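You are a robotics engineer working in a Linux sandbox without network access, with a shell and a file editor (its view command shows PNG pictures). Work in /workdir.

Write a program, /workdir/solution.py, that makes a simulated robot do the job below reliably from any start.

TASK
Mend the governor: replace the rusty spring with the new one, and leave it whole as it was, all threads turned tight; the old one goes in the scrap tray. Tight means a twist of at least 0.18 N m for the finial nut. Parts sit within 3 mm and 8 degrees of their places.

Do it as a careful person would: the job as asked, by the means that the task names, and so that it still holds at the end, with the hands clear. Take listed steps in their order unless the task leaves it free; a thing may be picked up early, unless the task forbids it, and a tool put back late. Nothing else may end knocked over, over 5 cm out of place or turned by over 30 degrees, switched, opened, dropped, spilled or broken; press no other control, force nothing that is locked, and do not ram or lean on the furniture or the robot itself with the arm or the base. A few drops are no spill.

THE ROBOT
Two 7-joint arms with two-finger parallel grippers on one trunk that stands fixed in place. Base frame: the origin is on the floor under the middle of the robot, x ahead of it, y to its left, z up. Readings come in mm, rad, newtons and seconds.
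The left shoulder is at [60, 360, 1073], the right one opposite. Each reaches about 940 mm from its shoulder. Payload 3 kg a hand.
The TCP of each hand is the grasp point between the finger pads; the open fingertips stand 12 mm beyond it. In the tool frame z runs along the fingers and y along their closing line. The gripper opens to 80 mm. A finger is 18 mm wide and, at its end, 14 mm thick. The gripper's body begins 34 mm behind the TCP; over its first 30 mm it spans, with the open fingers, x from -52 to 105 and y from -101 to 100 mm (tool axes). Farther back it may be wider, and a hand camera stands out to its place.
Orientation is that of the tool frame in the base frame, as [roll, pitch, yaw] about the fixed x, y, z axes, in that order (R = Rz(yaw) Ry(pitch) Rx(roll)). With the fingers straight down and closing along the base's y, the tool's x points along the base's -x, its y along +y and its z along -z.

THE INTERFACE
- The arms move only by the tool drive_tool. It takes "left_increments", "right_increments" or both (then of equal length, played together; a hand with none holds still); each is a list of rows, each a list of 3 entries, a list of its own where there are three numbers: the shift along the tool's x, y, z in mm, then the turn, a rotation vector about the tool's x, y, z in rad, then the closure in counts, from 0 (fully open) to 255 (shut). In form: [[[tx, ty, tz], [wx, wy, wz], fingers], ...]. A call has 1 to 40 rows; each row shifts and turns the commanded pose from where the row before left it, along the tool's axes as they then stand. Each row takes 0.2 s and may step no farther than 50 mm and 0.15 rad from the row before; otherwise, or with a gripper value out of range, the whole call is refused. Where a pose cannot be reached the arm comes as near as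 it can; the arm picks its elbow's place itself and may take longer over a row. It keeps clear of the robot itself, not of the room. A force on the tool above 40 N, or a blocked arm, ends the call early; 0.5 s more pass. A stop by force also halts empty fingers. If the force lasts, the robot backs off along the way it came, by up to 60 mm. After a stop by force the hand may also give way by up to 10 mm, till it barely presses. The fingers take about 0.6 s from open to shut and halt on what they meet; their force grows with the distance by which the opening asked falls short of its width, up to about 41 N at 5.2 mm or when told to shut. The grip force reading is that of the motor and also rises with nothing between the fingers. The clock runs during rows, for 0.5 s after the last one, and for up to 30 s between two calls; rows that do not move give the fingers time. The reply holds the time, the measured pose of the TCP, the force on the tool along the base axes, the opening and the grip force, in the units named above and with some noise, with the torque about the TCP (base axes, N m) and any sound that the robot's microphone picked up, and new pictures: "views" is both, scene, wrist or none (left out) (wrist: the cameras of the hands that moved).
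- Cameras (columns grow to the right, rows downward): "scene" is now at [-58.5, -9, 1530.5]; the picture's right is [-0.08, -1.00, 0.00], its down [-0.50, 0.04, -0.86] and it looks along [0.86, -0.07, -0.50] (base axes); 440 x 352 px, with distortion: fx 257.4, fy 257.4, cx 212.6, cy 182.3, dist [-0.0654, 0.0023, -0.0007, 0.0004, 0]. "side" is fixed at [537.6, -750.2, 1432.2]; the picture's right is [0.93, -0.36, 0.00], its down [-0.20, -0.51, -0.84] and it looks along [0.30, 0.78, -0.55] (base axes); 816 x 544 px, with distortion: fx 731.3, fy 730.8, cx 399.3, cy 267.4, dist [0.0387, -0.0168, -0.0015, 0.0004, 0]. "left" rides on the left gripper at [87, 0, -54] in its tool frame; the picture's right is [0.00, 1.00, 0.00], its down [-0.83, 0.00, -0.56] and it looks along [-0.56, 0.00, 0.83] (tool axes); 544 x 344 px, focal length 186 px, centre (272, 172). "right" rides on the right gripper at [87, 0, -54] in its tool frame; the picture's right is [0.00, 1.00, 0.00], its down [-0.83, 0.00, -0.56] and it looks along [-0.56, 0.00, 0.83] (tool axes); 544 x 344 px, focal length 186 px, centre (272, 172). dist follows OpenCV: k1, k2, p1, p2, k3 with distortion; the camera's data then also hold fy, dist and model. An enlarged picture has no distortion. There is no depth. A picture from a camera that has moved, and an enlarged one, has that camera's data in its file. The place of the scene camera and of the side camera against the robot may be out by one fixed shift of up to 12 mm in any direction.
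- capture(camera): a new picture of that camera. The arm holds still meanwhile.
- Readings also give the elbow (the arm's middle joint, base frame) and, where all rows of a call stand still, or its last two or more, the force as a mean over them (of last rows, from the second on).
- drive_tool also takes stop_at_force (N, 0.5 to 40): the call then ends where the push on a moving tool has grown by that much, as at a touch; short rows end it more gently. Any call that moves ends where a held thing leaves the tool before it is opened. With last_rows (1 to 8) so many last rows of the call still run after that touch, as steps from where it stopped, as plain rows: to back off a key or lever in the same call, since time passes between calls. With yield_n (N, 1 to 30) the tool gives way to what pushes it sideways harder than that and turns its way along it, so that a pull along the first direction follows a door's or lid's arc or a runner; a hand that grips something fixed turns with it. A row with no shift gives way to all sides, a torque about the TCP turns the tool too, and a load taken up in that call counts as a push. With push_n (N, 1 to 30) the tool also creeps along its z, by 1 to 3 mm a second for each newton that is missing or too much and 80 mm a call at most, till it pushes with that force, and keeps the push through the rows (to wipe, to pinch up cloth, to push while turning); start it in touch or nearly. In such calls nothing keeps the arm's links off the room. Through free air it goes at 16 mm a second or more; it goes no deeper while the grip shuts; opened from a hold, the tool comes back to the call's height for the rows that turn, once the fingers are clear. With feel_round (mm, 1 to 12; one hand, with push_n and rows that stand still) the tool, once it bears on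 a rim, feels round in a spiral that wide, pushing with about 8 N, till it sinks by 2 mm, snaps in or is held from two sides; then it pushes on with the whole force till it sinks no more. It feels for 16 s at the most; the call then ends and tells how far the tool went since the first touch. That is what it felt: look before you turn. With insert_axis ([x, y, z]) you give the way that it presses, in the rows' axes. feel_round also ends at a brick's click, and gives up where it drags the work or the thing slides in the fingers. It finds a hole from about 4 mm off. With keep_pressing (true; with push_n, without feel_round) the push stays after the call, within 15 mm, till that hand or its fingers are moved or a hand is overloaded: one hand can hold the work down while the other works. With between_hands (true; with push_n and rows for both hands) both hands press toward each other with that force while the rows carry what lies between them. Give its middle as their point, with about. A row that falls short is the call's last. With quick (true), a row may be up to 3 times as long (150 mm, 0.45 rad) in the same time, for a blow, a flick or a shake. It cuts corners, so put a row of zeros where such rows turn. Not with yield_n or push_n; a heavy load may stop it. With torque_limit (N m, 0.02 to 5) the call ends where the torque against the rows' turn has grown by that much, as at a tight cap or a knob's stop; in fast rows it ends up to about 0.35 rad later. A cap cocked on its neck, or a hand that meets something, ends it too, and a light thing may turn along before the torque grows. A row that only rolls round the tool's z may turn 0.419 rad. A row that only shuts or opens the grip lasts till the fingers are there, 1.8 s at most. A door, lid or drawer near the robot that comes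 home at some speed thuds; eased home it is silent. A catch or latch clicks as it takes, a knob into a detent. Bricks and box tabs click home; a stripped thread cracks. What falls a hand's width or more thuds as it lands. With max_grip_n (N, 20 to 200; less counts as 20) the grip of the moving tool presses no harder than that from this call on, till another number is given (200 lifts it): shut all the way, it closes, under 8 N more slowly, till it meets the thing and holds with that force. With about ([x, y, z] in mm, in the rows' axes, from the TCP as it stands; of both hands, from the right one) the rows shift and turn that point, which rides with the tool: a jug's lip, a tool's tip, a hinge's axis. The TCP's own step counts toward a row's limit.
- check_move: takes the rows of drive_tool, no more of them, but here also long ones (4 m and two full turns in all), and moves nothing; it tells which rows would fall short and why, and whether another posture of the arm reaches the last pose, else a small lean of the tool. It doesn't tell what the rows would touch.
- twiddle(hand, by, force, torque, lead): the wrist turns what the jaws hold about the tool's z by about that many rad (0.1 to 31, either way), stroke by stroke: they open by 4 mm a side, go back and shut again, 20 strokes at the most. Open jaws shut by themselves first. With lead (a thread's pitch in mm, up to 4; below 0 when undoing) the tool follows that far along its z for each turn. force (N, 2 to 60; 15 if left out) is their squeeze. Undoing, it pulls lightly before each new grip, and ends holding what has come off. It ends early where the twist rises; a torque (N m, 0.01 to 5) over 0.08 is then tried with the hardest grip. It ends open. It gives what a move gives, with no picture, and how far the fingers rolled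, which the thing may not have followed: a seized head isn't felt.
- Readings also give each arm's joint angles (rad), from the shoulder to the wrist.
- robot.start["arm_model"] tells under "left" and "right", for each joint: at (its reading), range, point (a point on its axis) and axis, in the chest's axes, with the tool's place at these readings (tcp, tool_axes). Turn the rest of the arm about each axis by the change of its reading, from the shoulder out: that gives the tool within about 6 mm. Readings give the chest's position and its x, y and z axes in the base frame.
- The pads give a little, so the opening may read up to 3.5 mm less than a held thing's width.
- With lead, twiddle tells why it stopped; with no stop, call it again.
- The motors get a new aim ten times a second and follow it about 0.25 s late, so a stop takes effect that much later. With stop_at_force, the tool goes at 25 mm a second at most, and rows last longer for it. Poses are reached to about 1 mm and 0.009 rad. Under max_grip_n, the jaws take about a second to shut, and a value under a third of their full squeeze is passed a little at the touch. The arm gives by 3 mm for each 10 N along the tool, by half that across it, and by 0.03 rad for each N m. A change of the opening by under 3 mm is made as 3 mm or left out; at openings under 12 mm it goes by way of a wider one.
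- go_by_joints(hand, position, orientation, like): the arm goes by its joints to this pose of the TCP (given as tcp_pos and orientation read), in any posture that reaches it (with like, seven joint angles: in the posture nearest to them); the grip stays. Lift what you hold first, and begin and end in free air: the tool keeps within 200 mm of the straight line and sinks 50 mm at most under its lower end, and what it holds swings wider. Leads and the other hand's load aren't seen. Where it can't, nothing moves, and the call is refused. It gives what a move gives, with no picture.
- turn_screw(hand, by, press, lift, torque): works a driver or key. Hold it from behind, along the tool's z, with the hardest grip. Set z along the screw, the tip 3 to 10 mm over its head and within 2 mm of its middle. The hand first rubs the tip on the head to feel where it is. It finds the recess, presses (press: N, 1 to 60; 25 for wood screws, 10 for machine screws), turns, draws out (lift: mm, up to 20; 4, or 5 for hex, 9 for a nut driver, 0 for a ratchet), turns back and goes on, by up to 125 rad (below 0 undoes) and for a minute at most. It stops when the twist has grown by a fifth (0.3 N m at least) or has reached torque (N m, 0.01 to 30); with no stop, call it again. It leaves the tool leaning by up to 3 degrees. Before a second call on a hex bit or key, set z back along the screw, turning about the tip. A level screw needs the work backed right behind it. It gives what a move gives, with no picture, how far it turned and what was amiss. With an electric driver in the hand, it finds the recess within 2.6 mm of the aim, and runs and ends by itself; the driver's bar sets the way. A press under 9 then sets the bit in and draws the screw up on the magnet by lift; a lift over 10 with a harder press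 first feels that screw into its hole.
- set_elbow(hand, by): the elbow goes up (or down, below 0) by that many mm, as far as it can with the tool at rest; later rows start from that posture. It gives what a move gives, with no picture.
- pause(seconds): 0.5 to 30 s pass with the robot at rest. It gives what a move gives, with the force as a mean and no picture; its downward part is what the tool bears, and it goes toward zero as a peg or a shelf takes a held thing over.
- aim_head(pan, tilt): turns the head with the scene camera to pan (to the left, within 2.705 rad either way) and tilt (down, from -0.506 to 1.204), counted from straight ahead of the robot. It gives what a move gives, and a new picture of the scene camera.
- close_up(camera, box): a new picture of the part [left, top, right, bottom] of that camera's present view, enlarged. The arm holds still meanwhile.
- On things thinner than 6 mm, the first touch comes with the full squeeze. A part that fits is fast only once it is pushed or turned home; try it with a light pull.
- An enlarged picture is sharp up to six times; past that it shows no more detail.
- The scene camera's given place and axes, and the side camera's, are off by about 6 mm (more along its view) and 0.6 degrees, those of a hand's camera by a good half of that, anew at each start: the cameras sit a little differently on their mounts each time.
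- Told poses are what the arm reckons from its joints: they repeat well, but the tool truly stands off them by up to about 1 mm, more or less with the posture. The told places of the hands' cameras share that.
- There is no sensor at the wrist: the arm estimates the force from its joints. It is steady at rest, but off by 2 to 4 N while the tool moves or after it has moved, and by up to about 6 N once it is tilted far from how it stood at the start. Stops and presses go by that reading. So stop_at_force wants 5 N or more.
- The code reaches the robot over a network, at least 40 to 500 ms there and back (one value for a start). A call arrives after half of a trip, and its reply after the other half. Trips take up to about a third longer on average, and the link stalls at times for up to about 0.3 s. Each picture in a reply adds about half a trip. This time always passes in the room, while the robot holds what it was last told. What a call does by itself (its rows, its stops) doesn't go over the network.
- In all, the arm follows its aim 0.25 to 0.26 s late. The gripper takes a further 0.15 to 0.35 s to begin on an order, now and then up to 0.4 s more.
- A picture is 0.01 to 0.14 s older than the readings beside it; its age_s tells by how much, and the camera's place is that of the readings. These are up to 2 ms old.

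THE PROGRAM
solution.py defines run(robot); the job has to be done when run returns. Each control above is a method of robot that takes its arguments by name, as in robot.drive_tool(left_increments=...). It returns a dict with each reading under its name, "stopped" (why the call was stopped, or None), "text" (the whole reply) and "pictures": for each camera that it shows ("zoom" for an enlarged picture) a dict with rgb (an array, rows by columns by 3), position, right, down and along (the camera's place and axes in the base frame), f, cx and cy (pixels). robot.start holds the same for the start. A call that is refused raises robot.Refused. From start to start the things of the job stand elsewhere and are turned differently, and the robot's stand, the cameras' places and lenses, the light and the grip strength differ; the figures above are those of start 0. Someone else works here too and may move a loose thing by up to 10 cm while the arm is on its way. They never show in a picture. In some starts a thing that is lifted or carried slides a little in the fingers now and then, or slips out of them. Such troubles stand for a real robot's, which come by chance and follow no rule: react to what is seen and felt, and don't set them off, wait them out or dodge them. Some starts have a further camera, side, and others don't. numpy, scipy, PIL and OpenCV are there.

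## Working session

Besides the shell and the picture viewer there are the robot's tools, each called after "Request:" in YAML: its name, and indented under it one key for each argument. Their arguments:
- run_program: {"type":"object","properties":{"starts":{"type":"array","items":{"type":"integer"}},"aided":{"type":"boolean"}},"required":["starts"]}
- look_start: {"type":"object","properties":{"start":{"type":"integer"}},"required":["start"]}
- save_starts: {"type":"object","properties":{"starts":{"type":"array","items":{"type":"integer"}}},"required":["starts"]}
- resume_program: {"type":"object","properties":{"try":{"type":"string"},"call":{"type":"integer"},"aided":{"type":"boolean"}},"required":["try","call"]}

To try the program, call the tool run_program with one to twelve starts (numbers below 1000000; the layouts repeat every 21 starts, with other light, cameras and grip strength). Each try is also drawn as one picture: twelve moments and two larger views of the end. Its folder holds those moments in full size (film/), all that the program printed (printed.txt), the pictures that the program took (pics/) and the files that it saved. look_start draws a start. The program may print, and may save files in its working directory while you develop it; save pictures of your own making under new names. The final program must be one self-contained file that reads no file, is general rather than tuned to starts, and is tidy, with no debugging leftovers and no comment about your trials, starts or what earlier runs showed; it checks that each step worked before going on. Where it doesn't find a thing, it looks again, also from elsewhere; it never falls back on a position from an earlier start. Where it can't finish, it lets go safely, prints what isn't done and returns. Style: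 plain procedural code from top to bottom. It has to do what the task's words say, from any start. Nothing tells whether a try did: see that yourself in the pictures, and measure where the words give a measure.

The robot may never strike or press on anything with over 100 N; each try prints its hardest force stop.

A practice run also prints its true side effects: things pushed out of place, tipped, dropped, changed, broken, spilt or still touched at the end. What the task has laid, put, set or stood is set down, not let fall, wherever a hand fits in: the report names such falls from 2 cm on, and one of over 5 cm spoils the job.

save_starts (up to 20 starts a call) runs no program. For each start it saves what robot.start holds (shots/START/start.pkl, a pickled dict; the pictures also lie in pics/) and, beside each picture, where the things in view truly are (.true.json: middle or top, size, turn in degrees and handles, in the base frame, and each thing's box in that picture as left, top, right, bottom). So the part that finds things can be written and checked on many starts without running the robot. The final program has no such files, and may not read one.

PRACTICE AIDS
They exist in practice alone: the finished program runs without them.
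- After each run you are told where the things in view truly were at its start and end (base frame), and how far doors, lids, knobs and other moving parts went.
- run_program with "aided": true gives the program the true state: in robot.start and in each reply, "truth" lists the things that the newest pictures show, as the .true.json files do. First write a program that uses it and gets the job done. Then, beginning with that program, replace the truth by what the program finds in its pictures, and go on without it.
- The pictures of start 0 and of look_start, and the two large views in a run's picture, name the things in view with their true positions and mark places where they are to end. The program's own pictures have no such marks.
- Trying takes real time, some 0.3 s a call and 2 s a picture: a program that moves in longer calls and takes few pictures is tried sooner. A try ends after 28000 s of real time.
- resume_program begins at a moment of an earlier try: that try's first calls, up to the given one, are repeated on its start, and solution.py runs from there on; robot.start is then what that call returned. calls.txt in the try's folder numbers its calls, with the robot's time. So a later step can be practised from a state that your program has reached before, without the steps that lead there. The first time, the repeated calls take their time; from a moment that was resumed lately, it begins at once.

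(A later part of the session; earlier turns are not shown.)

```bash
cd /workdir && cat dev/src/40_vision.py dev/src/42_fit.py dev/src/44_map.py
```

```text
# ---------------------------------------------------------------- pictures

def colour_cast(rgb):
    """Bench, floor and walls are grey, so the commonest colour is the camera's own cast."""
    colours = rgb.reshape(-1, 3) + 1.0
    return np.median(colours / colours.mean(1, keepdims=True), axis=0)


def view_of(picture, cast=None, mount=np.eye(4)):
    """A picture with its camera's pose, which mount corrects, and its colours made neutral."""
    pose = pose_at(picture["position"])
    axes = np.column_stack([picture["right"], picture["down"], picture["along"]])
    pose[:3, :3] = Rotation.from_matrix(axes).as_matrix()
    cast = colour_cast(picture["rgb"]) if cast is None else cast
    rgb = cv2.GaussianBlur((picture["rgb"] / cast / 255).astype(np.float32), (0, 0), 0.6)
    return SimpleNamespace(told=pose, pose=pose @ mount, rgb=rgb, cast=cast, covers=[], f=picture["f"],
                           centre=np.array([picture["cx"], picture["cy"]]), dist=picture.get("dist", (0, 0)))


def pixels(view, points):
    local = (points - view.pose[:3, 3]) @ view.pose[:3, :3]
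    flat = local[..., :2] / np.maximum(local[..., 2:], 1.0)
    square = np.minimum((flat ** 2).sum(-1, keepdims=True), 2.0)
    return flat * (1 + view.dist[0] * square + view.dist[1] * square ** 2) * view.f + view.centre


def sampled(image, places, outside=0.0):
    flat = places.reshape(-1, 2)
    values = ndimage.map_coordinates(image, [flat[:, 1], flat[:, 0]], order=1, cval=outside)
    return values.reshape(places.shape[:-1])


def tint(view, colour):
    """How much each pixel is of this colour, from 0 to 1."""
    hsv = cv2.cvtColor(view.rgb + 0.02, cv2.COLOR_RGB2HSV)
    low, high = HUES[colour]
    off = np.abs(wrapped(hsv[..., 0] - (low + high) / 2, 360)) - (high - low) / 2
    return np.clip(1 - off / 6, 0, 1) * np.clip((hsv[..., 1] - 0.15) / 0.35, 0, 1)


def spot_governor(views):
    """The foot of the likeliest brass and copper column on a dark pedestal, and how likely it is."""
    step = 7
    grid = lattice(np.arange(250, 1000, step), np.arange(-550, 550, step), np.arange(650, 1060, step))
    feet = grid[:, :, :-30]

    def layer(volume, bottom, top):
        slices = [volume[:, :, k:k + feet.shape[2]] for k in range(bottom // step, top // step + 1)]
        return np.maximum(np.mean(slices, axis=0), 0)

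    def blurred(image, sigma):
        return cv2.GaussianBlur(image, (0, 0), sigma)

    total = 0
    for view in views:
        warm, grey, places = tint(view, "warm"), view.rgb.mean(2) + 0.01, pixels(view, grid)
        column = sampled(blurred(warm, 1) - blurred(warm, 10), places)
        dark = sampled(np.clip(1 - blurred(grey, 1) / blurred(grey, 15), -0.3, 0.5) * (1 - warm), places)
        score = np.cbrt(layer(dark, 0, 42) * layer(column, 70, 119) * layer(column, 175, 189))
        total = total + ndimage.uniform_filter(ndimage.maximum_filter(score, 3), 3)
    return feet[np.unravel_index(total.argmax(), total.shape)], total.max()


# ---------------------------------------------------------------- laying models over pictures

def sight(view, colour, pieces, covers):
    """A model to be found in a view: its convex pieces of this colour, and those that may hide them."""
    layers = np.dstack([tint(view, colour), view.rgb]).astype(np.float32)
    return SimpleNamespace(view=view, layers=layers, pieces=pieces, covers=covers)


def outline(seen, pose):
    """Points of the model that lie on its free outline in the picture, and the outward normals there."""
    shapes = [carried(pose, piece) for piece in seen.pieces + seen.covers] + seen.view.covers
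    hulls = []
    for shape in shapes:
        flat = pixels(seen.view, shape)
        order = cv2.convexHull(flat.astype(np.float32), returnPoints=False).ravel()
        sides = flat[np.roll(order, -1)] - flat[order]
        lengths = np.linalg.norm(sides, axis=1) + 1e-9
        hulls.append((order, flat[order], sides[:, ::-1] * [1, -1] / lengths[:, None], lengths))
    points, normals = [], []
    for piece, (order, _, outward, lengths) in zip(seen.pieces, hulls):
        run = np.concatenate([[0], np.cumsum(lengths)])
        stops = np.linspace(0, run[-1], int(np.clip(run[-1] / 3, 24, 120)), endpoint=False)
        along = np.column_stack([np.interp(stops, run, column) for column in piece[np.append(order, order[0])].T])
        places = pixels(seen.view, carried(pose, along))
        free = ((places > 3) & (places < np.array(seen.layers.shape[1::-1]) - 4)).all(1)
        for other, corners, sides, _ in hulls:
            if other is not order:
                free &= (places @ sides.T - (corners * sides).sum(1)).max(1) > 1.5
        points.append(along[free])
        normals.append(outward[np.searchsorted(run, stops, "right") - 1][free])
    return np.vstack(points), np.vstack(normals)


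def edges(seen, places, normals, reach):
    """For each place the offset of the best edge along its normal (pixels), and how clear that edge is."""
    step = max(0.6, reach / 12)
    count = int(reach / step) + 4
    offsets = np.arange(-count, count + 1) * step
    lines = (places[:, None] + offsets[:, None] * normals[:, None]).astype(np.float32)
    profiles = cv2.remap(seen.layers, lines[..., 0], lines[..., 1], cv2.INTER_LINEAR, borderMode=cv2.BORDER_REPLICATE)
    drop = ndimage.correlate1d(profiles, [0.2, 0.4, 0.4, 0, -0.4, -0.4, -0.2], axis=1)[:, 3:-3]
    contrast = np.linalg.norm(drop[..., 1:], axis=2) / (profiles[:, 3:-3, 1:].mean(2).mean(1, keepdims=True) + 0.2)
    strength = np.maximum(drop[..., 0] + 0.5 * np.tanh(contrast), 0)
    best = (strength * np.exp(-0.4 * (offsets[3:-3] / reach) ** 2))[:, 1:-1].argmax(1) + 1
    before, peak, after = (strength[np.arange(len(best)), best + k] for k in (-1, 0, 1))
    fraction = np.clip(0.5 * (after - before) / np.maximum(2 * peak - before - after, 1e-6), -1, 1)
    return offsets[3:-3][best] + fraction * step, peak


def fit(sights, place, spread, reaches):
    """The state for which the outlines lie on edges, sought within each reach (mm) in turn.

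    place(state, view) gives the model's pose. The state begins as zeros, and spread says how far
    each entry may be expected to move. Returns it with the share of the outlines that was found.
    """
    free = np.diag(spread)[np.flatnonzero(spread)]
    units, found = np.zeros(len(free)), 0.0
    for reach in reaches:
        errors, rates, weights, slack = [], [], [], []
        for seen in sights:
            view, state = seen.view, units @ free
            pose = place(state, view)
            points, normals = outline(seen, pose)
            if len(points) < 5:
                continue
            places = pixels(view, carried(pose, points))
            scale = view.f / max((carried(pose, points.mean(0)) - view.pose[:3, 3]) @ view.pose[:3, 2], 20)
            offsets, strength = edges(seen, places, normals, max(reach * scale, 2.0))
            nudged = [pixels(view, carried(place(state + nudge, view), points)) for nudge in free / 100]
            rates.append(((np.array(nudged) - places) * normals).sum(2).T * 100 / scale)
            errors.append(offsets / scale)
            weights.append(np.clip(strength / 0.5, 0, 1) ** 2)
            slack.append(np.full(len(points), 0.3 + 0.5 / scale))
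        if not errors:
            return units @ free, 0.0
        errors, rates, weights, slack = (np.concatenate(rows) for rows in (errors, rates, weights, slack))
        step = np.zeros(len(units))
        for width in (1.0, 0.5, 0.25, 0.15):
            trust = weights / (1 + ((errors - rates @ step) / np.maximum(width * reach, slack / 2)) ** 2) ** 2
            trust = trust / (4 * slack) ** 2
            step = np.linalg.solve(rates.T * trust @ rates + np.eye(len(units)), rates.T * trust @ errors - units)
        units += step
        found = np.mean((np.abs(errors - rates @ step) < slack + 0.4) * weights)
    return units @ free, found


def best_pose(name, views, guesses, spread, axes=np.eye(3)):
    """The thing's pose near one of the guesses that suits the views best, and how well it does.

    spread is that of its shifts along the axes and of its turns about them.
    """
    sights = [sight(view, THINGS[name].colour, *shape_of(name)) for view in views]

    def refined(guess, reaches):
        def place(state, view=None):
            pivot = pose_at(middle_of(name, guess))
            return pivot @ pose_at(axes @ state[:3], axes @ state[3:]) @ shifted(guess, -pivot[:3, 3])

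        state, found = fit(sights, place, spread, reaches)
        return place(state), found

    size = 2 if name == "tray" else 1
    rough = sorted((refined(guess, (8 * size, 5 * size, 3 * size)) for guess in guesses), key=lambda trial: -trial[1])
    return max((refined(pose, (3, 2, 1.5, 1)) for pose, _ in rough[:3]), key=lambda trial: trial[1])


def slid_onto_brass(views, heads):
    """These poses of the head, each slid over the bench to where its balls meet the most brass."""
    shifts = lattice(np.arange(-12, 13), np.arange(-12, 13), [0]).reshape(-1, 1, 3) * 3.5
    images = [cv2.GaussianBlur(tint(view, "brass"), (0, 0), 12) for view in views]

    def brass(pose):
        return np.prod([sampled(image, pixels(view, carried(pose, BALL_CENTRES) + shifts)) + 0.05
                        for view, image in zip(views, images)], axis=(0, 2))

    return [shifted(pose, shifts[brass(pose).argmax(), 0]) for pose in heads]


def right_way_up(views, head):
    """The head's balls look the same when it is turned over; its hubs tell which way round it lies."""
    balls, (flange, neck, top) = shape_of("head")
    sights = [sight(view, "brass", [flange, top], [*balls, neck]) for view in views]
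    for seen in sights:
        seen.layers[..., 0] = 0

    def hubs_found(pose):
        return fit(sights, lambda state, view: shifted(pose, state), [0.7] * 3, (1.5, 1))[1]

    turned = head @ pose_at(2 * BALL_CENTRES[0, 2] * UP, (np.pi, 0, 0))
    return turned if hubs_found(turned) > hubs_found(head) + 0.01 else head


def lying_pose(name, views, spot):
    """How the thing lies near this spot of the bench, and how well the views bear that out."""
    thing = THINGS[name]
    guesses = [resting(name, spot + 2 * UP, heading, tilt) for tilt in thing.rests
               for heading in range(0, 360 if tilt else thing.period or 1, 20 if thing.period else 30)]
    if name == "head":
        guesses = slid_onto_brass(views, guesses)
    pose, found = best_pose(name, views, guesses, [6, 6, 5, 0, 0, 0.3])
    flat = best_pose(name, views, [shifted(pose, (spot[2] - lowest_of(name, pose)) * UP)], [3, 3, 0, 0, 0, 0.1])
    propped = best_pose(name, views, [pose], [2, 2, 2, 0.15, 0.15, 0.1])
    pose, found = max((flat, 0.12), ((pose, found), 0.08), (propped, 0), key=lambda trial: trial[0][1] + trial[1])[0]
    return right_way_up(views, pose) if name == "head" and found else pose, found


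def rough_governor(views, foot):
    """The governor's foot near this one and the turn of its head, from where the views show brass."""
    grid = foot + lattice(np.arange(-24, 25, 3), np.arange(-24, 25, 3), np.arange(-45, 46, 4)).reshape(-1, 3)
    images = [cv2.GaussianBlur(tint(view, "brass"), (0, 0), 3) for view in views]

    def brass(offset):
        return np.mean([sampled(image, pixels(view, grid + offset)) for view, image in zip(views, images)], axis=0)

    yaws = np.radians(np.arange(0, 120, 6))
    heads = [pose_at(UP * THINGS["head"].seat, UP * yaw) for yaw in yaws]
    scores = [np.prod([brass(ball) for ball in carried(head, BALL_CENTRES)], axis=0) for head in heads]
    turn, cell = np.unravel_index(np.argmax(scores * brass(UP * SPINDLE_TIP)), (len(yaws), len(grid)))
    return pose_at(grid[cell], UP * (yaws[turn] - np.radians(30)))


def fit_with_camera(views, colour, pieces, covers, pose, spread):
    """Fits a model's place and yaw together with the camera's true seat on the hand."""
    def place(state, view):
        camera = view.told @ pose_at(state[4:7], state[7:])
        return view.pose @ np.linalg.inv(camera) @ pose @ pose_at(state[:3], UP * state[3])

    sights = [sight(view, colour, pieces, covers) for view in views]
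    state, found = fit(sights, place, [*spread, 4, 4, 4, 0.005, 0.005, 0.005], (9, 7, 5, 3, 2, 1, 1))
    return pose @ pose_at(state[:3], UP * state[3]), pose_at(state[4:7], state[7:]), found


# ---------------------------------------------------------------- the bench around the governor

def rays(view, places):
    directions = np.column_stack([(places - view.centre) / view.f, np.ones(len(places))]) @ view.pose[:3, :3].T
    return directions / np.linalg.norm(directions, axis=1, keepdims=True)


def marked_points(first, second):
    """The places of marks that can be followed from one picture to a second, taken close by."""
    one, two = (np.uint8(np.clip(110 * view.rgb.mean(2) / view.rgb.mean(), 0, 255)) for view in (first, second))
    marks = cv2.goodFeaturesToTrack(one, 900, 0.01, 3)
    there = cv2.calcOpticalFlowPyrLK(one, two, marks, None, winSize=(9, 9), maxLevel=3)[0]
    back = cv2.calcOpticalFlowPyrLK(two, one, there, None, winSize=(9, 9), maxLevel=3)[0]
    steady = np.linalg.norm(back - marks, axis=2)[:, 0] < 0.4
    u, v = rays(first, marks[steady, 0]), rays(second, there[steady, 0])
    base, normal = second.pose[:3, 3] - first.pose[:3, 3], np.cross(u, v)
    square = (normal ** 2).sum(1) + 1e-12
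    depth = (np.cross(base, v) * normal).sum(1) / square
    good = (square > 0.04 ** 2) & (depth > 0) & (np.abs(normal @ base) / np.sqrt(square) < 0.004 * depth)
    return first.pose[:3, 3] + u[good] * depth[good, None]


def tall_things(pairs, stand):
    """Balls that cover what rises from the bench around the governor, such as the leaflet."""
    points = np.vstack([marked_points(*pair) for pair in pairs])
    distance, height = np.linalg.norm((points - stand[:3, 3])[:, :2], axis=1), points[:, 2] - stand[2, 3]
    points = points[(distance > 90) & (distance < 520) & (height > 60) & (height < 300)]
    points = points[cKDTree(points).query_ball_point(points, 35, return_length=True) >= 5]
    return np.vstack([balls_at(np.unique(np.round(points / 6), axis=0) * 6, 10.0), board_through(points, stand[2, 3])])


def board_through(points, bench):
    """Balls that fill a flat board, such as the leaflet, on which many of the points lie."""
    if len(points) < 20:
        return np.zeros((0, 4))
    trios = points[np.random.default_rng(0).integers(len(points), size=(400, 3))]
    normals = np.cross(trios[:, 1] - trios[:, 0], trios[:, 2] - trios[:, 0])
    steep = np.linalg.norm(normals[:, :2], axis=1, keepdims=True) > np.abs(normals[:, 2:])
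    normals /= np.linalg.norm(normals, axis=1, keepdims=True) + 1e-9
    on_board = steep & (np.abs(np.einsum("tpi,ti->tp", points - trios[:, :1], normals)) < 5)
    marks = points[on_board[on_board.sum(1).argmax()]]
    if len(marks) < 15:
        return np.zeros((0, 4))
    centre = marks.mean(0)
    normal = np.linalg.svd(marks - centre)[2][2]
    across = np.cross(UP, normal) / np.linalg.norm(normal[:2])
    rising = np.cross(normal, across) / np.cross(normal, across)[2]
    sideways = (marks - centre) @ across
    grid = lattice(np.arange(sideways.min() - 40, sideways.max() + 50, 12), np.arange(0, 280, 11) + bench - centre[2])
    return balls_at(centre + grid @ [across, rising], 10.0)


def seen_from_above(views, images, cells, covers=()):
    """The images' values at these cells, one layer for each view; nan where a view doesn't show the cell."""
    layers = []
    for view, image in zip(views, images):
        image = image.astype(np.float32)
        for cover in chain(view.covers, covers):
            hull = cv2.convexHull(np.int32(np.clip(pixels(view, cover), -9999, 9999).round()))
            cv2.fillConvexPoly(image, hull, float("nan"))
        layers.append(sampled(image, pixels(view, cells), np.nan))
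    return np.array(layers)


def share_of(layers):
    return np.nansum(layers, axis=0) / np.maximum(np.isfinite(layers).sum(0), 1.5)


def bench_cells(job, height=0.0):
    steps = np.arange(-390, 391, 3)
    return job.stand[:3, 3] + lattice(steps, steps, [height])[:, :, 0]


def map_bench(job, views):
    """Notes how much bare bench there is around each cell, and where low things lie."""
    cells, covers = bench_cells(job), known_pieces(job)
    near = np.linalg.norm(cells - job.stand[:3, 3], axis=2) < 170
    greys = seen_from_above(views, [view.rgb.mean(2) for view in views], cells, covers)
    colours = seen_from_above(views, [np.ptp(view.rgb, axis=2) / (view.rgb.max(2) + 0.05) for view in views], cells)
    shades = greys / np.array([np.nanmedian(grey[near]) for grey in greys])[:, None, None]
    plain = np.where(np.isfinite(greys), (colours < 0.14) & (shades > 0.6), np.nan)
    job.bare = 3 * ndimage.distance_transform_edt(ndimage.median_filter(share_of(plain) > 0.45, 3))
    job.clutter = balls_at(cells[::2, ::2][job.bare[::2, ::2] == 0] + 15 * UP, 5.0)


def likely_places(job, name, views, covers):
    """Spots on the bench where these views show the thing's colour; those first where it is new."""
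    cells = bench_cells(job, 14)
    shares = (share_of(seen_from_above(each, [tint(view, THINGS[name].colour) for view in each], cells, hidden))
              for each, hidden in ((views, covers), (job.first_views, ())))
    now, before = (ndimage.gaussian_filter(share, 7 if name == "tray" else 2) for share in shares)
    peaks = (now == ndimage.maximum_filter(now, 13)) & (now > 0.08)
    spots, top = cells[peaks][np.argsort((0.8 * before - now)[peaks])], job.stand[:3, 3] + 200 * UP
    return [spot - 14 * UP for spot in spots if rod_gap(top, 0.93 * spot + 0.07 * top, 0, job.tall) > 0]


def pulley_side(stand, views):
    """Of the three turns of the stand that suit the head, the one with light bolts on a dark plate."""
    greys = [view.rgb.min(2) / np.median(view.rgb) for view in views]
    bolts = BOLTS[:, None] + np.vstack([ring(2, 0, 4), ring(8, 0, 12)])

    def contrast(turn):
        shades = seen_from_above(views, greys, carried(turn, bolts))
        return np.nanmedian(shades[..., :4].mean(2) - np.median(shades[..., 4:], axis=2))

    return max((stand @ pose_at(turn=UP * np.radians(angle)) for angle in (0, 120, 240)), key=contrast)
```

```bash
cd /workdir && cat dev/src/50_motion.py dev/dbg.py dev/show.sh dev/mk.sh dev/t_dump.py dev/x_base.py
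```

```text
# ---------------------------------------------------------------- moving

def call(job, control, **arguments):
    reply = getattr(job.robot, control)(**arguments)
    if "t" in reply:
        job.readings = reply
    return reply


def reading(job, name):
    return np.array(job.readings[f"{job.hand}_{name}"], float)


def tool_pose(job):
    return pose_at(reading(job, "tcp_pos"), Rotation.from_euler("xyz", reading(job, "orientation")).as_rotvec())


def way(start, goal, stride, spin=0.0):
    """Poses in even steps from start to goal; the hand rolls the way round that is nearest to spin."""
    first, last = leaning(-start[:3, 2]), leaning(-goal[:3, 2])
    spin += wrapped(spin_of(goal) - spin_of(start) - spin)
    shift = goal[:3, 3] - start[:3, 3]
    count = int(max(np.linalg.norm(shift) / stride, (abs(spin) + np.linalg.norm(last - first)) / 0.13)) + 1
    return [pose_at(start[:3, 3] + part * shift, first + part * (last - first))
            @ hand_pose((0, 0, 0), np.degrees(spin_of(start) + part * spin), 0)
            for part in np.linspace(0, 1, count + 1)]


def rows_along(job, poses):
    steps = [np.linalg.inv(before) @ after for before, after in zip(poses, poses[1:])]
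    return [[step[:3, 3].tolist(), Rotation.from_matrix(step[:3, :3]).as_rotvec().tolist(), job.arm.closure]
            for step in steps]


def drive(job, rows, **options):
    """Plays the rows and returns why they were stopped, or None."""
    for first in range(0, len(rows), 40):
        reply = call(job, "drive_tool", **{f"{job.hand}_increments": rows[first:first + 40]}, **options)
        if reply["stopped"]:
            return reply["stopped"]
    return None


def move_straight(job, goal, stride=20, **options):
    return drive(job, rows_along(job, way(tool_pose(job), goal, stride)), **options)


def closure_for(opening):
    return int(round(255 * (1 - opening / 80)))


def set_opening(job, opening):
    job.arm.closure = closure_for(opening)
    drive(job, [[[0, 0, 0], [0, 0, 0], job.arm.closure]])


def within_reach(job, poses):
    """Asks the robot whether the arm would follow these poses, which begin at its present one."""
    keep = np.unique(np.linspace(0, len(poses) - 1, 40).round().astype(int))
    reply = job.robot.check_move(**{f"{job.hand}_increments": rows_along(job, [poses[i] for i in keep])})
    return not reply.get(f"{job.hand} hand would fall short")


def way_is_free(job, legs, things):
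    """Follows the legs with the arm's model and tries hand, arm and load against the things.

    The first leg, which rises, may be as tight as its start; those that go across keep more room.
    """
    joints, opening, room = reading(job, "joint angles")[None], float(reading(job, "grip_width")), [1.0]
    at_start = clearances(job, legs[0][0], joints[0], opening, things)
    for leg, needed in zip(legs, (np.minimum(at_start, 0) - 1, 6, 6, 6, -1)):
        for pose in leg[1:]:
            joints, room = postures(job.arm, pose[None], joints, 6, 0.0 if room[0] > 0.15 else 0.7)
            if room[0] < -0.3 or (clearances(job, pose, joints[0], opening, things) < needed).any():
                return False
            if job.held and gap_between(solid_of(job.held, pose @ job.in_hand), things) < np.max(needed):
                return False
    return True


def toward_shoulder(job, point):
    line = (job.arm.points[0] - point) * [1, 1, 0]
    return line / np.linalg.norm(line)


def raised(job, pose, level):
    """The pose lifted to this level at least, and drawn in as far as the arm's length then asks."""
    lifted = shifted(pose, UP * max(level - pose[2, 3], 0))
    before, after = (carried(each, -207 * UP) - job.arm.points[0] for each in (pose, lifted))
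    flat_reach = np.sqrt(max(max(790 ** 2, before @ before) - after[2] ** 2, 0))
    return shifted(lifted, max(np.linalg.norm(after[:2]) - flat_reach, 0) * toward_shoulder(job, pose[:3, 3]))


def plan_route(job, goal, onward):
    """Legs that go up, across and down to the goal, no higher than needed; None if there are none."""
    start, things, shoulder = tool_pose(job), solids(job), job.arm.points[0]
    joints, _ = natural_postures(job.arm, goal[None])
    spin = (joints[0, 6] - reading(job, "joint angles")[6]) * np.sign(job.arm.axes[6, 2])
    spin += wrapped(bearing(goal[:3, 3] - shoulder) - bearing(start[:3, 3] - shoulder))
    lowest = max(min(start[2, 3], goal[2, 3]), job.bench + 100)
    for draw, level in product((0, 100), np.arange(lowest, max(lowest, job.bench + 340) + 1, 30)):
        high = [raised(job, pose, level) for pose in (start, goal)]
        drawn = [shifted(pose, draw * toward_shoulder(job, pose[:3, 3])) for pose in high]
        stops = [start, high[0], *drawn, high[1], goal]
        stride = 20 if job.held or level < job.bench + 280 else 35
        legs = [way(stops[i], stops[i + 1], stride, spin if i == 2 else 0.0) for i in range(5)]
        poses = [start] + [pose for leg in legs + [way(goal, onward, 20)] for pose in leg[1:]]
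        if way_is_free(job, legs, things) and within_reach(job, poses):
            return [leg for leg in legs if not np.allclose(leg[0], leg[-1], atol=1e-3)]
    return None


def lift_elbow(job):
    """The elbow drifts aside as the hand rolls; this brings it back up."""
    joints, room = natural_postures(job.arm, tool_pose(job)[None])
    sunk = arm_chain(job.arm, joints)[1][0, 3] - arm_chain(job.arm, reading(job, "joint angles")[None])[1][0, 3]
    if room[0] > 0 and np.linalg.norm(sunk) > 70 and sunk[2] > 5:
        call(job, "set_elbow", hand=job.hand, by=float(sunk[2]))


def travel(job, goal, onward=None):
    """Goes through free air to the goal, if the arm could go onward from there; tells whether it arrived."""
    lift_elbow(job)
    legs = plan_route(job, goal, goal if onward is None else onward)
    if legs is None:
        return False
    for leg in legs:
        if drive(job, rows_along(job, leg)):
            return False
    return np.linalg.norm(tool_pose(job)[:3, 3] - goal[:3, 3]) < 5


def ranked(job, poses, opening, things, lift=0.0, wishes=0.0):
    """The indices of the poses that the hand can take and rise from, the roomiest first."""
    poses = np.array(poses)
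    corners = box_corners(np.concatenate([HAND_BOXES, finger_boxes(opening)])).reshape(-1, 3)
    clear = np.flatnonzero((poses[:, 2, :3] @ corners.T).min(1) + poses[:, 2, 3] > job.bench + 1)
    if not len(clear):
        return []
    poses, wishes = poses[clear], np.broadcast_to(wishes, len(poses))[clear]
    joints, room = natural_postures(job.arm, poses)
    if lift:
        room = np.minimum(room, postures(job.arm, poses + pose_at(lift * UP) - np.eye(4), joints, 15)[1])
        things = np.vstack([things - [0, 0, drop, 0] for drop in range(0, 121, 15)])
        things = things[things[:, 2] > job.bench]
    gaps = np.array([clearances(job, pose, angles, opening, things).min() if spare > 0.03 else -1.0
                     for pose, angles, spare in zip(poses, joints, room)])
    roll = np.abs(joints[:, 6] - reading(job, "joint angles")[6])
    merit = np.sqrt(np.clip(gaps, 0, 15) / 15) + np.minimum(room, 0.5) * 1.5 - 0.05 * roll + wishes
    return [clear[i] for i in np.argsort(-merit) if gaps[i] > 0]


def take_arm(job, hand):
    job.hand, job.arm = hand, job.arms[hand]


def rest_arm(job):
    """Brings the hand up and back to a place before its own shoulder."""
    side = np.sign(job.arm.points[0, 1])
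    if not travel(job, hand_pose(job.arm.points[0] + [330, 20 * side, 190], 180, 0)):
        move_straight(job, raised(job, tool_pose(job), job.bench + 340), 10, stop_at_force=10)


def unwind(job):
    """If the shoulder has turned over on the way, the arm goes to its rest and there back into its usual posture."""
    swing, lift = reading(job, "joint angles")[:2]
    if abs(swing) > 1.7 and lift < 0:
        rest_arm(job)
        usual = natural_postures(job.arm, tool_pose(job)[None])[0][0]
        with suppress(job.robot.Refused):
            call(job, "go_by_joints", hand=job.hand, position=reading(job, "tcp_pos").tolist(),
                 orientation=reading(job, "orientation").tolist(), like=usual.tolist())


def change_arm(job, hand):
    if hand != job.hand:
        rest_arm(job)
        take_arm(job, hand)


def able_arms(job, ways, *arguments):
    """Changes in turn to each arm for which ways(job, ...) has something to offer, and yields there."""
    for hand in (job.main, job.helper):
        active = job.hand
        take_arm(job, hand)
        able = next(ways(job, *arguments), None)
        take_arm(job, active)
        if able:
            change_arm(job, hand)
            yield


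# ================= development logging (not part of the final program)
import time as _time, pickle as _pickle
np.set_printoptions(precision=1, suppress=True, linewidth=200)
_D = SimpleNamespace(truth={}, n=0, log=open('log.txt', 'w'), job=None, depth=0)
_TN = {'new spring': 'spring', 'rusty spring': 'rusty spring', 'sleeve': 'governor sleeve', 'head': 'three-ball governor head', 'nut': 'finial nut', 'tray': 'scrap tray'}
def _log(*a):
    t = _D.job.readings.get('t', 0) if _D.job else 0
    print(f"{t:6.1f} #{_D.calls:3d}", '  ' * _D.depth, *a, file=_D.log, flush=True)
_D.calls = 0
_call = call
def call(job, control, **kw):
    _D.job = job
    r = _call(job, control, **kw); _D.calls += 1
    if r.get('truth'):
        tr = r['truth']; tr = tr['things'] if isinstance(tr, dict) and 'things' in tr else tr
        _D.truth = {t['name']: t for t in tr}
    if r.get('stopped') or control in ('twiddle', 'set_elbow', 'go_by_joints') or 'feel_round' in kw or 'heard' in r.get('text', '') or 'sound' in r.get('text', ''):
        extra = [l for l in r['text'].split('\n') if not l.startswith(('left_', 'right_', 't:', 'chest', 'head', 'left joints', 'right joints'))]
        _log('  >', control, {k: v for k, v in kw.items() if 'increments' not in k and k != 'insert_axis'}, 'tcp', reading(job, 'tcp_pos'), 'w', reading(job, 'grip_width'), 'F', reading(job, 'contact_force'), '|', ' '.join(extra).replace('the force on the tool changed by as much as was asked', 'touch').replace('; the commanded pose is now the measured one', '')[:300], reading(job, 'elbow') if control == 'set_elbow' else f"Mz {reading(job, 'moment')[2]:.2f}" if 'torque_limit' in kw else '')
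    return r
_within = within_reach
def within_reach(job, poses):
    real = job.robot; got = {}
    def cm(**k):
        got.update(real.check_move(**k)); return got
    job.robot = SimpleNamespace(check_move=cm)
    try: ok = _within(job, poses)
    finally: job.robot = real
    _D.calls += 1
    if not ok: _log('  check_move: short', poses[-1][:3, 3], len(poses), 'top', round(max(p[2, 3] for p in poses)), got.get('text', '').split('(', 1)[-1][:110])
    return ok
_best = best_pose
def best_pose(name, views, guesses, spread, axes=np.eye(3)):
    pose, found = _best(name, views, guesses, spread, axes)
    t = _D.truth.get(_TN[name]); m = middle_of(name, pose); ex = ''
    if t and 'centre' in t: ex = f"| err {m - np.array(t['centre'])} true tilt {t.get('tilt')} yaw {t.get('yaw')}"
    _D.n += 1
    _log(f"  fit{_D.n} {name} found {found:.2f} mid {m} tilt {np.degrees(np.arccos(np.clip(pose[2,2],-1,1))):.1f} moved {m - middle_of(name, guesses[0])}", ex)
    ims = []
    for v in views:
        im = np.ascontiguousarray((np.clip(v.rgb, 0, 1) * 255).astype(np.uint8)[:, :, ::-1])
        pts, _ = outline(sight(v, THINGS[name].colour, *shape_of(name)), pose)
        for p in pixels(v, carried(pose, pts)): cv2.circle(im, (int(round(p[0] * 16)), int(round(p[1] * 16))), 12, (0, 255, 0), -1, cv2.LINE_AA, 4)
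        cv2.putText(im, f"{_D.n} {name} {found:.2f}", (5, 25), 0, 0.8, (0, 255, 255), 2); ims.append(cv2.copyMakeBorder(im, 0, max(0, 400 - im.shape[0]), 0, 0, 0)[:400])
    if ims: cv2.imwrite(f'fit{_D.n:02d}.jpg', np.hstack(ims))
    _pickle.dump(dict(name=name, views=[SimpleNamespace(**{**vars(v), 'rgb': (np.clip(v.rgb, 0, 1.27) * 200).astype(np.uint8)}) for v in views], guesses=guesses, spread=spread, axes=axes, truth=t, pose=pose), open(f'fit{_D.n:02d}.pkl', 'wb'))
    return pose, found
def _wrap(fname, show=None):
    f = globals()[fname]
    def g(job, *a, **k):
        _D.job = job; t0 = _time.process_time()
        _log(fname, *[x for x in a if isinstance(x, (str, int))]); _D.depth += 1
        try: r = f(job, *a, **k)
        finally: _D.depth -= 1
        if show: _log('  =', fname, show(job, r), f'cpu {_time.process_time() - t0:.1f}')
        return r
    globals()[fname] = g
def _hp(job):
    T = tool_pose(job); return f"tcp {T[:3,3]} tilt {np.degrees(np.arccos(np.clip(-T[2,2],-1,1))):.0f} head {np.degrees(spin_of(T)):.0f} q {np.array2string(reading(job,'joint angles'),precision=2)} w {reading(job,'grip_width')}"
_wrap('survey', lambda job, r: f"{job.hand} stand {job.stand[:3,3]} yaw {np.degrees(bearing(job.stand[:3,0])):.1f} mount {job.eyes[job.hand].mount[:3,3]}")
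_wrap('pick', lambda job, r: f"held {job.held} " + _hp(job))
_wrap('carry', lambda job, r: (f"goal {r[:3,3]} " if r is not None else 'None ') + _hp(job))
_wrap('lower', lambda job, r: f"{r:.1f}")
_wrap('tighten', lambda job, r: r)
for _f in ('bring', 'find', 'set_down', 'put_on_spindle', 'put_in_tray', 'nudge', 'give_up'): _wrap(_f)
_travel = travel
def _dump(job, tag, **more):
    _D.m = getattr(_D, 'm', 0) + 1
    if _D.m < 12: _pickle.dump(dict(job=SimpleNamespace(**{**{k: v for k, v in vars(job).items() if k != 'robot'}, 'readings': {k: v for k, v in job.readings.items() if k != 'pictures'}}), **more), open(f'dump{_D.m:02d}_{tag}.pkl', 'wb'))
    return _D.m
def travel(job, goal, *a):
    ok = _travel(job, goal, *a)
    if not ok: _log('  travel failed to', goal[:3, 3], 'dump', _dump(job, 'travel', goal=goal), _hp(job))
    e = reading(job, 'elbow')
    if abs(e[1]) > 490: _log('  elbow out', e)
    return ok
_bring = bring
def bring(job, *a):
    if a == ('nut', 'bench'): _dump(job, 'ready')
    try: return _bring(job, *a)
    except Exception:
        _D.m = min(getattr(_D, 'm', 0), 10); _dump(job, 'fail'); raise
#!/bin/bash
# show.sh run from_pattern n : compact log
sed -e 's/the commanded pose now lies on the row.s line, as far along as the tool got//' -e "s/{'hand': '[a-z]*', /{/" -e 's/ q \[[^]]*\]//' -e 's/ cpu [0-9.]*$//' -e 's/stopped in row/row/' /workdir/runs/$1/log.txt | awk -v a="$2" -v b="$3" '{n=$0; sub(/^ *[0-9.]+ #/,"",n); n=n+0; if (n>=a && n<=b) print}' | cut -c1-${4:-220}
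#!/bin/bash
cd /workdir
if [ "$1" = final ]; then cat dev/src/*.py > solution.py; else cat dev/src/*.py dev/dbg.py "$@" > solution.py; fi
python -m py_compile solution.py && (python -m pyflakes solution.py 2>/dev/null || true)
exec(open('dev/off.py').read())
NAMES=['fingers','fing/bench','hand','hand/clutter','hand/bench','arm','arm/bench']
def load(f):
    d=pickle.load(open(f,'rb')); job=d['job']; job.robot=SimpleNamespace(check_move=lambda **k:{}); return job,d
def why(job,goal):
    global way_is_free
    def wf(job,legs,things):
        joints,opening,room=reading(job,"joint angles")[None],float(reading(job,"grip_width")),[1.0]
        at_start=clearances(job,legs[0][0],joints[0],opening,things)
        for k,(leg,needed) in enumerate(zip(legs,(np.minimum(at_start,0)-1,6,6,6,-1))):
            for j,pose in enumerate(leg[1:]):
                joints,room=postures(job.arm,pose[None],joints,6,0.0 if room[0]>0.15 else 0.7); c=clearances(job,pose,joints[0],opening,things)
                if room[0]<-0.3 or (c<needed).any():
                    print(f'level {legs[1][0][2,3]:.0f} leg {k} {j+1}/{len(leg)-1} room {room[0]:.2f} q {joints[0]}',[(NAMES[i],round(c[i],1)) for i in np.flatnonzero(c<needed)]); return False
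        return True
    old=way_is_free; way_is_free=wf; r=plan_route(job,goal,goal); way_is_free=old; return r
if __name__=='__main__':
    job,d=load(sys.argv[1]); print(tool_pose(job)[:3,3],d['goal'][:3,3],reading(job,'joint angles')); print(natural_postures(job.arm,d['goal'][None])); why(job,d['goal'])


def resumed(robot, run):
    job = _pickle.load(open(__import__('glob').glob(f'/workdir/runs/{run}/dump*_ready.pkl')[0], 'rb'))['job']
    job.robot, job.readings, job.misses, job.tried_spots = robot, robot.start, 0, []
    job.arm.closure = closure_for(float(reading(job, 'grip_width'))); _D.job = job
    return job


def show(job, tag, name='finial nut'):
    look(job, tool_pose(job)[:3, 3], 70); t = _D.truth.get(name, {})
    print(tag, 't', job.readings['t'], 'tcp', reading(job, 'tcp_pos'), 'tilt', round(180 - tilt_of(tool_pose(job)), 1), 'w', reading(job, 'grip_width'), 'F', reading(job, 'contact_force'), 'q7', reading(job, 'joint angles')[6], '| true', t.get('centre'), t.get('tilt'), t.get('yaw'))
```

```bash
cd /workdir && dev/show.sh 054_start45 150 420 200 | head -150
```

```text
 449.5 #151        fit15 rusty spring found 1.00 mid [555.   26.1 757.4] tilt 0.0 moved [-1.5 -0.2  2.3] | err [ 0.   0.1 -0.6] true tilt 0 yaw 133.0
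 449.5 #151        fit16 rusty spring found 0.50 mid [554.6  26.3 753.1] tilt 0.0 moved [-0.4  0.2  0. ] | err [-0.4  0.3 -4.9] true tilt 0 yaw 133.0
 449.5 #151        fit17 rusty spring found 0.99 mid [555.   26.2 757.4] tilt 1.4 moved [-0.1  0.1 -0. ] | err [-0.   0.2 -0.6] true tilt 0 yaw 133.0
 449.5 #151  bring new spring spindle
 449.5 #151    pick new spring
 474.9 #166        fit18 new spring found 0.96 mid [ 605.9 -161.4  750.5] tilt 90.0 moved [-0.2 -0.8  0. ] | err [-0.1 -0.4 -0.5] true tilt 90 yaw 32.0
 481.2 #170      = pick held new spring tcp [ 608.8 -166.2  788.5] tilt 10 head -58 w 21.0
 481.2 #170    set_down
 481.2 #170      carry
 485.4 #171          > set_elbow {'by': 14.467259273576019} tcp [ 609.1 -166.3  788.3] w 21.0 F [-1.1  1.8 -0.8] |  [ 305.9 -338.1 1287.1]
 493.4 #176          fit19 new spring found 0.03 mid [ 454.3 -142.1  779.5] tilt 90.0 moved [ 0.1  0.2 -0.3] | err [ 0.3 -0.1 -0.5] true tilt 90 yaw 140.0
 493.4 #176          fit20 new spring found 0.08 mid [ 452.2 -144.5  783.5] tilt 137.2 moved [ 0.5  0.6 -2.9] | err [-1.8 -2.5  3.5] true tilt 90 yaw 140.0
 494.4 #177        = carry goal [ 445.9 -152.1  750.4] tcp [ 457.9 -137.6  788.7] tilt 10 head 50 w 21.0
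 494.4 #177      lower
 497.6 #178          > drive_tool {'stop_at_force': 6} tcp [ 459.  -137.   757.7] w 21.0 F [-1.4  0.5 -1. ] | row 12 (right hand): touch;  
 497.6 #178        = lower -0.5
 509.2 #183    find new spring
 528.7 #199        > set_elbow {'by': 17.248085458674723} tcp [ 454.7 -141.3  843.7] w 37.2 F [-0.5  0.7  0.4] |  [ 241.1  195.9 1289.9]
 537.4 #204        fit21 new spring found 0.72 mid [ 454.6 -141.   749.7] tilt 90.0 moved [ 0.1  0.8 -5.5] | err [-0.4  0.  -1.3] true tilt 90 yaw 141.0
 537.4 #204        fit22 new spring found 0.69 mid [ 454.5 -140.9  750.4] tilt 90.0 moved [-0.1  0.1  0. ] | err [-0.5  0.1 -0.6] true tilt 90 yaw 141.0
 537.4 #204        fit23 new spring found 0.69 mid [ 454.6 -141.   749.6] tilt 90.4 moved [-0. -0. -0.] | err [-0.4  0.  -1.4] true tilt 90 yaw 141.0
 537.4 #204    pick new spring
 543.0 #209        fit24 new spring found 0.98 mid [ 454.2 -141.8  750.4] tilt 90.0 moved [-0.4 -0.9 -0.1] | err [-0.8 -0.8 -0.6] true tilt 90 yaw 141.0
 549.3 #213      = pick held new spring tcp [ 449.3 -146.3  787.3] tilt 10 head -129 w 21.0
 549.3 #213    put_on_spindle new spring
 549.3 #213      carry
 555.4 #217          fit25 new spring found 0.54 mid [ 546.  -100.3  948.2] tilt 0.9 moved [ 0.5  0.4 -0.6] | err [ 1.  -0.3  1.2] true tilt 180 yaw 75.0
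 555.4 #217          fit26 new spring found 0.65 mid [ 546.3 -100.1  954.1] tilt 43.7 moved [-4.4 -3.7  8.3] | err [ 1.3 -0.1  7.1] true tilt 180 yaw 75.0
 555.4 #217        = carry None tcp [550.8 -96.3 955.2] tilt 80 head -140 w 21.0
 555.4 #217    set_down
 555.4 #217      carry
 571.9 #223          fit27 new spring found 0.65 mid [ 394.8 -225.4  782.5] tilt 0.6 moved [ 0.5  0.  -0.4] | err [ 3.8 -0.4  4.5] true tilt 137 yaw -136.0
 572.9 #224        = carry goal [ 394.5 -225.7  739.6] tcp [ 389.5 -225.2  788.3] tilt 37 head 0 w 21.0
 572.9 #224      lower
 575.5 #225          > drive_tool {'stop_at_force': 6} tcp [ 390.7 -226.1  767.5] w 21.0 F [ 1.  -0.3  0.6] | row 10 (left hand): touch;  
 576.6 #226          > drive_tool {'stop_at_force': 6} tcp [ 390.6 -225.7  767.5] w 21.0 F [ 1.2 -0.3  0.3] | row 3 (left hand): touch;  
 576.6 #226        = lower 9.1
 577.6 #227    set_down
 577.6 #227      carry
 594.2 #232          fit28 new spring found 0.68 mid [682.8  35.4 784.1] tilt 1.1 moved [-0.7 -0.9 -0.6] | err [-3.2 -3.6  5.1] true tilt 140 yaw 91.0
 595.2 #233        = carry goal [682.5  38.3 739.6] tcp [686.1  42.  788.9] tilt 38 head -130 w 21.0
 595.2 #233      lower
 597.8 #234          > drive_tool {'stop_at_force': 6} tcp [686.5  42.8 768.4] w 21.0 F [-0.4  0.7  0.6] | row 10 (left hand): touch;  
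 599.0 #235          > drive_tool {'stop_at_force': 6} tcp [686.4  42.5 768.4] w 21.0 F [-0.5  0.7  0.3] | row 3 (left hand): touch;  
 599.0 #235        = lower 9.5
 600.0 #236    set_down
 600.0 #236      carry
 614.1 #241          fit29 new spring found 0.70 mid [ 574.7 -188.9  783. ] tilt 2.4 moved [ 0.9  1.  -1. ] | err [2.7 4.1 5. ] true tilt 145 yaw -92.0
 615.1 #242        = carry goal [ 574.5 -189.7  739.6] tcp [ 570.8 -194.   790.4] tilt 41 head 50 w 21.0
 615.1 #242      lower
 617.6 #243          > drive_tool {'stop_at_force': 6} tcp [ 570.7 -194.5  768.5] w 21.0 F [0.7 0.9 1.3] | row 10 (left hand): touch;  
 618.9 #244          > drive_tool {'stop_at_force': 6} tcp [ 570.9 -195.   768.5] w 21.0 F [0.6 1.  1.2] | row 3 (left hand): touch;  
 618.9 #244        = lower 8.9
 619.9 #245    put_on_spindle new spring
 619.9 #245      carry
 625.5 #249          fit30 new spring found 0.74 mid [ 542.7 -100.3  949.5] tilt 0.5 moved [-1.2  0.   0.3] | err [ 3.7 -0.3  4.5] true tilt 148 yaw -143.0
 626.5 #250        = carry goal [544.5 -99.7 811.6] tcp [539.6 -99.1 955.7] tilt 41 head 0 w 21.0
 626.5 #250      lower
 627.8 #251          > drive_tool {'stop_at_force': 6} tcp [539.9 -99.4 951.6] w 21.0 F [0.5 0.  0.4] | row 4 (left hand): touch;  
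 629.0 #252          > drive_tool {'stop_at_force': 6} tcp [539.8 -99.4 951.6] w 21.0 F [ 0.3 -0.2  0.7] | row 3 (left hand): touch;  
 629.0 #252        = lower 120.3
 639.6 #253        > drive_tool {'push_n': 8, 'feel_round': 4} tcp [522.2 -99.3 873.2] w 21.0 F [0.2 0.8 0.2] | the left tool went since the first touch: [-17.6, 0.1, -78.7] 
 639.6 #253      lower
 643.5 #254          > drive_tool {'stop_at_force': 6} tcp [522.  -99.6 831.1] w 21.0 F [-0.5  1.2  1.1] | row 16 (left hand): touch;  
 643.5 #254        = lower -0.2
 646.1 #257        fit31 new spring found 0.10 mid [535.4 -97.3 825. ] tilt 0.1 moved [7.6 2.3 0. ] | err [ 35.4 -68.3  74. ] true tilt 90 yaw 40.0
 646.1 #257    find new spring
 672.2 #277        fit32 new spring found 0.99 mid [499.1 -29.4 749.4] tilt 90.0 moved [-0.4  1.3 -5.8] | err [-0.9  0.6 -1.6] true tilt 90 yaw 40.0
 672.2 #277        fit33 new spring found 0.93 mid [499.  -29.4 750.4] tilt 90.0 moved [-0.2  0.1  0. ] | err [-1.   0.6 -0.6] true tilt 90 yaw 40.0
 672.2 #277        fit34 new spring found 0.99 mid [499.1 -29.4 749.4] tilt 89.8 moved [0.  0.  0.1] | err [-0.9  0.6 -1.6] true tilt 90 yaw 40.0
 672.2 #277    pick new spring
 692.2 #283        fit35 new spring found 0.54 mid [498.7 -29.7 749.4] tilt 90.0 moved [-0.4 -0.2  0. ] | err [-1.3  0.3 -1.6] true tilt 90 yaw 40.0
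 699.2 #287      = pick held new spring tcp [498.5 -29.3 785.1] tilt 8 head 59 w 28.1
 699.2 #287    set_down
 699.2 #287      carry
 710.8 #292        = carry goal [ 663.2 -166.4  750.5] tcp [ 659.4 -152.5  786.3] tilt 8 head 41 w 27.9
 710.8 #292      lower
 713.8 #293        = lower -1.7
 716.8 #295    find new spring
 743.1 #316        fit36 new spring found 0.86 mid [ 653.6 -157.9  749.7] tilt 90.0 moved [ 1.1  1.8 -5.5] | err [-0.4  0.1 -1.3] true tilt 90 yaw 41.0
 743.1 #316        fit37 new spring found 0.81 mid [ 653.6 -157.7  750.4] tilt 90.0 moved [-0.   0.2  0. ] | err [-0.4  0.3 -0.6] true tilt 90 yaw 41.0
 743.1 #316        fit38 new spring found 0.85 mid [ 653.7 -158.   749.6] tilt 87.9 moved [ 0.1 -0.1 -0.1] | err [-0.3 -0.  -1.4] true tilt 90 yaw 41.0
 743.1 #316    pick new spring
 754.6 #320        > set_elbow {'by': 28.600404670761236} tcp [ 391.2 -380.9 1263.3] w 37.2 F [ 0.4  1.1 -1.3] |  [ -64.  -281.  1364.8]
 766.4 #326      = pick held None tcp [ 654.2 -158.6  840.7] tilt 0 head -0 w 37.2
 768.1 #327      > set_elbow {'by': 47.537309345866106} tcp [ 654.3 -158.2  840.7] w 37.2 F [-2.   1.5  0.1] |  [ 301.1 -337.  1292.1]
 774.5 #329    find new spring
 784.6 #336        > set_elbow {'by': 14.250618694607965} tcp [ 493.2  -51.7 1038.8] w 37.0 F [1.  0.7 1. ] |  [ 194.   301.  1364.8]
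 789.2 #340        > set_elbow {'by': 10.22727262850708} tcp [ 493.8  -51.9 1040. ] w 37.0 F [-0.4  0.   0.8] |  [ 197.9  304.  1363.9]
 794.3 #344        > set_elbow {'by': 13.767543776258435} tcp [ 493.7  -52.1 1040.3] w 37.0 F [-0.2  1.   0.2] |  [ 196.   303.  1363.9]
 803.2 #350        fit39 new spring found 0.98 mid [ 653.6 -157.8  749.5] tilt 90.0 moved [ 4.  -1.1 -5.6] | err [-0.4  0.2 -1.5] true tilt 90 yaw 41.0
 803.2 #350        fit40 new spring found 0.94 mid [ 653.5 -157.6  750.4] tilt 90.0 moved [-0.   0.2  0. ] | err [-0.5  0.4 -0.6] true tilt 90 yaw 41.0
 803.2 #350        fit41 new spring found 0.97 mid [ 653.6 -157.9  749.5] tilt 88.3 moved [ 0.  -0.1 -0.1] | err [-0.4  0.1 -1.5] true tilt 90 yaw 41.0
 803.2 #350    pick new spring
 825.7 #359      = pick held None tcp [ 653.1 -156.9  840.1] tilt 0 head -0 w 37.2
 827.5 #360      > set_elbow {'by': 52.44597940545168} tcp [ 653.  -157.2  839.9] w 37.2 F [-2.8  0.7 -0.8] |  [ 301.1 -335.1 1292.1]
 833.9 #362    find new spring
 850.3 #375        > set_elbow {'by': 25.377952209525347} tcp [ 494.2  -51.9 1038.9] w 37.0 F [ 0.1 -0.1 -0.1] |  [ 198.1  302.8 1362.9]
 858.3 #381        fit42 new spring found 0.98 mid [ 653.5 -157.9  749.7] tilt 90.0 moved [ 1.  -1.2 -5.5] | err [-0.5  0.1 -1.3] true tilt 90 yaw 41.0
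 858.3 #381        fit43 new spring found 0.95 mid [ 653.5 -157.7  750.4] tilt 90.0 moved [-0.1  0.3  0. ] | err [-0.5  0.3 -0.6] true tilt 90 yaw 41.0
 858.3 #381        fit44 new spring found 0.97 mid [ 653.5 -158.   749.5] tilt 87.8 moved [ 0.  -0.1 -0.1] | err [-0.5  0.  -1.5] true tilt 90 yaw 41.0
 858.3 #381    pick new spring
 880.8 #391      = pick held None tcp [ 653.4 -157.1  839.9] tilt 0 head 0 w 37.2
 882.5 #392      > set_elbow {'by': 48.022622010008035} tcp [ 653.6 -157.   839.7] w 37.2 F [-1.4  1.2 -1.3] |  [ 298.9 -326.9 1294.2]
 889.0 #394    find new spring
 905.4 #407        > set_elbow {'by': 32.111753656080054} tcp [ 493.8  -51.1 1039.7] w 37.0 F [ 0.6 -0.6 -0.7] |  [ 194.1  302.  1364.9]
 913.4 #413        fit45 new spring found 0.97 mid [ 653.6 -157.8  749.7] tilt 90.0 moved [ 1.  -1.1 -5.5] | err [-0.4  0.2 -1.3] true tilt 90 yaw 41.0
 913.4 #413        fit46 new spring found 0.94 mid [ 653.5 -157.6  750.4] tilt 90.0 moved [-0.   0.2  0. ] | err [-0.5  0.4 -0.6] true tilt 90 yaw 41.0
 913.4 #413        fit47 new spring found 0.97 mid [ 653.6 -157.9  749.5] tilt 87.7 moved [ 0.  -0.1 -0.1] | err [-0.4  0.1 -1.5] true tilt 90 yaw 41.0
 913.4 #413    pick new spring
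```

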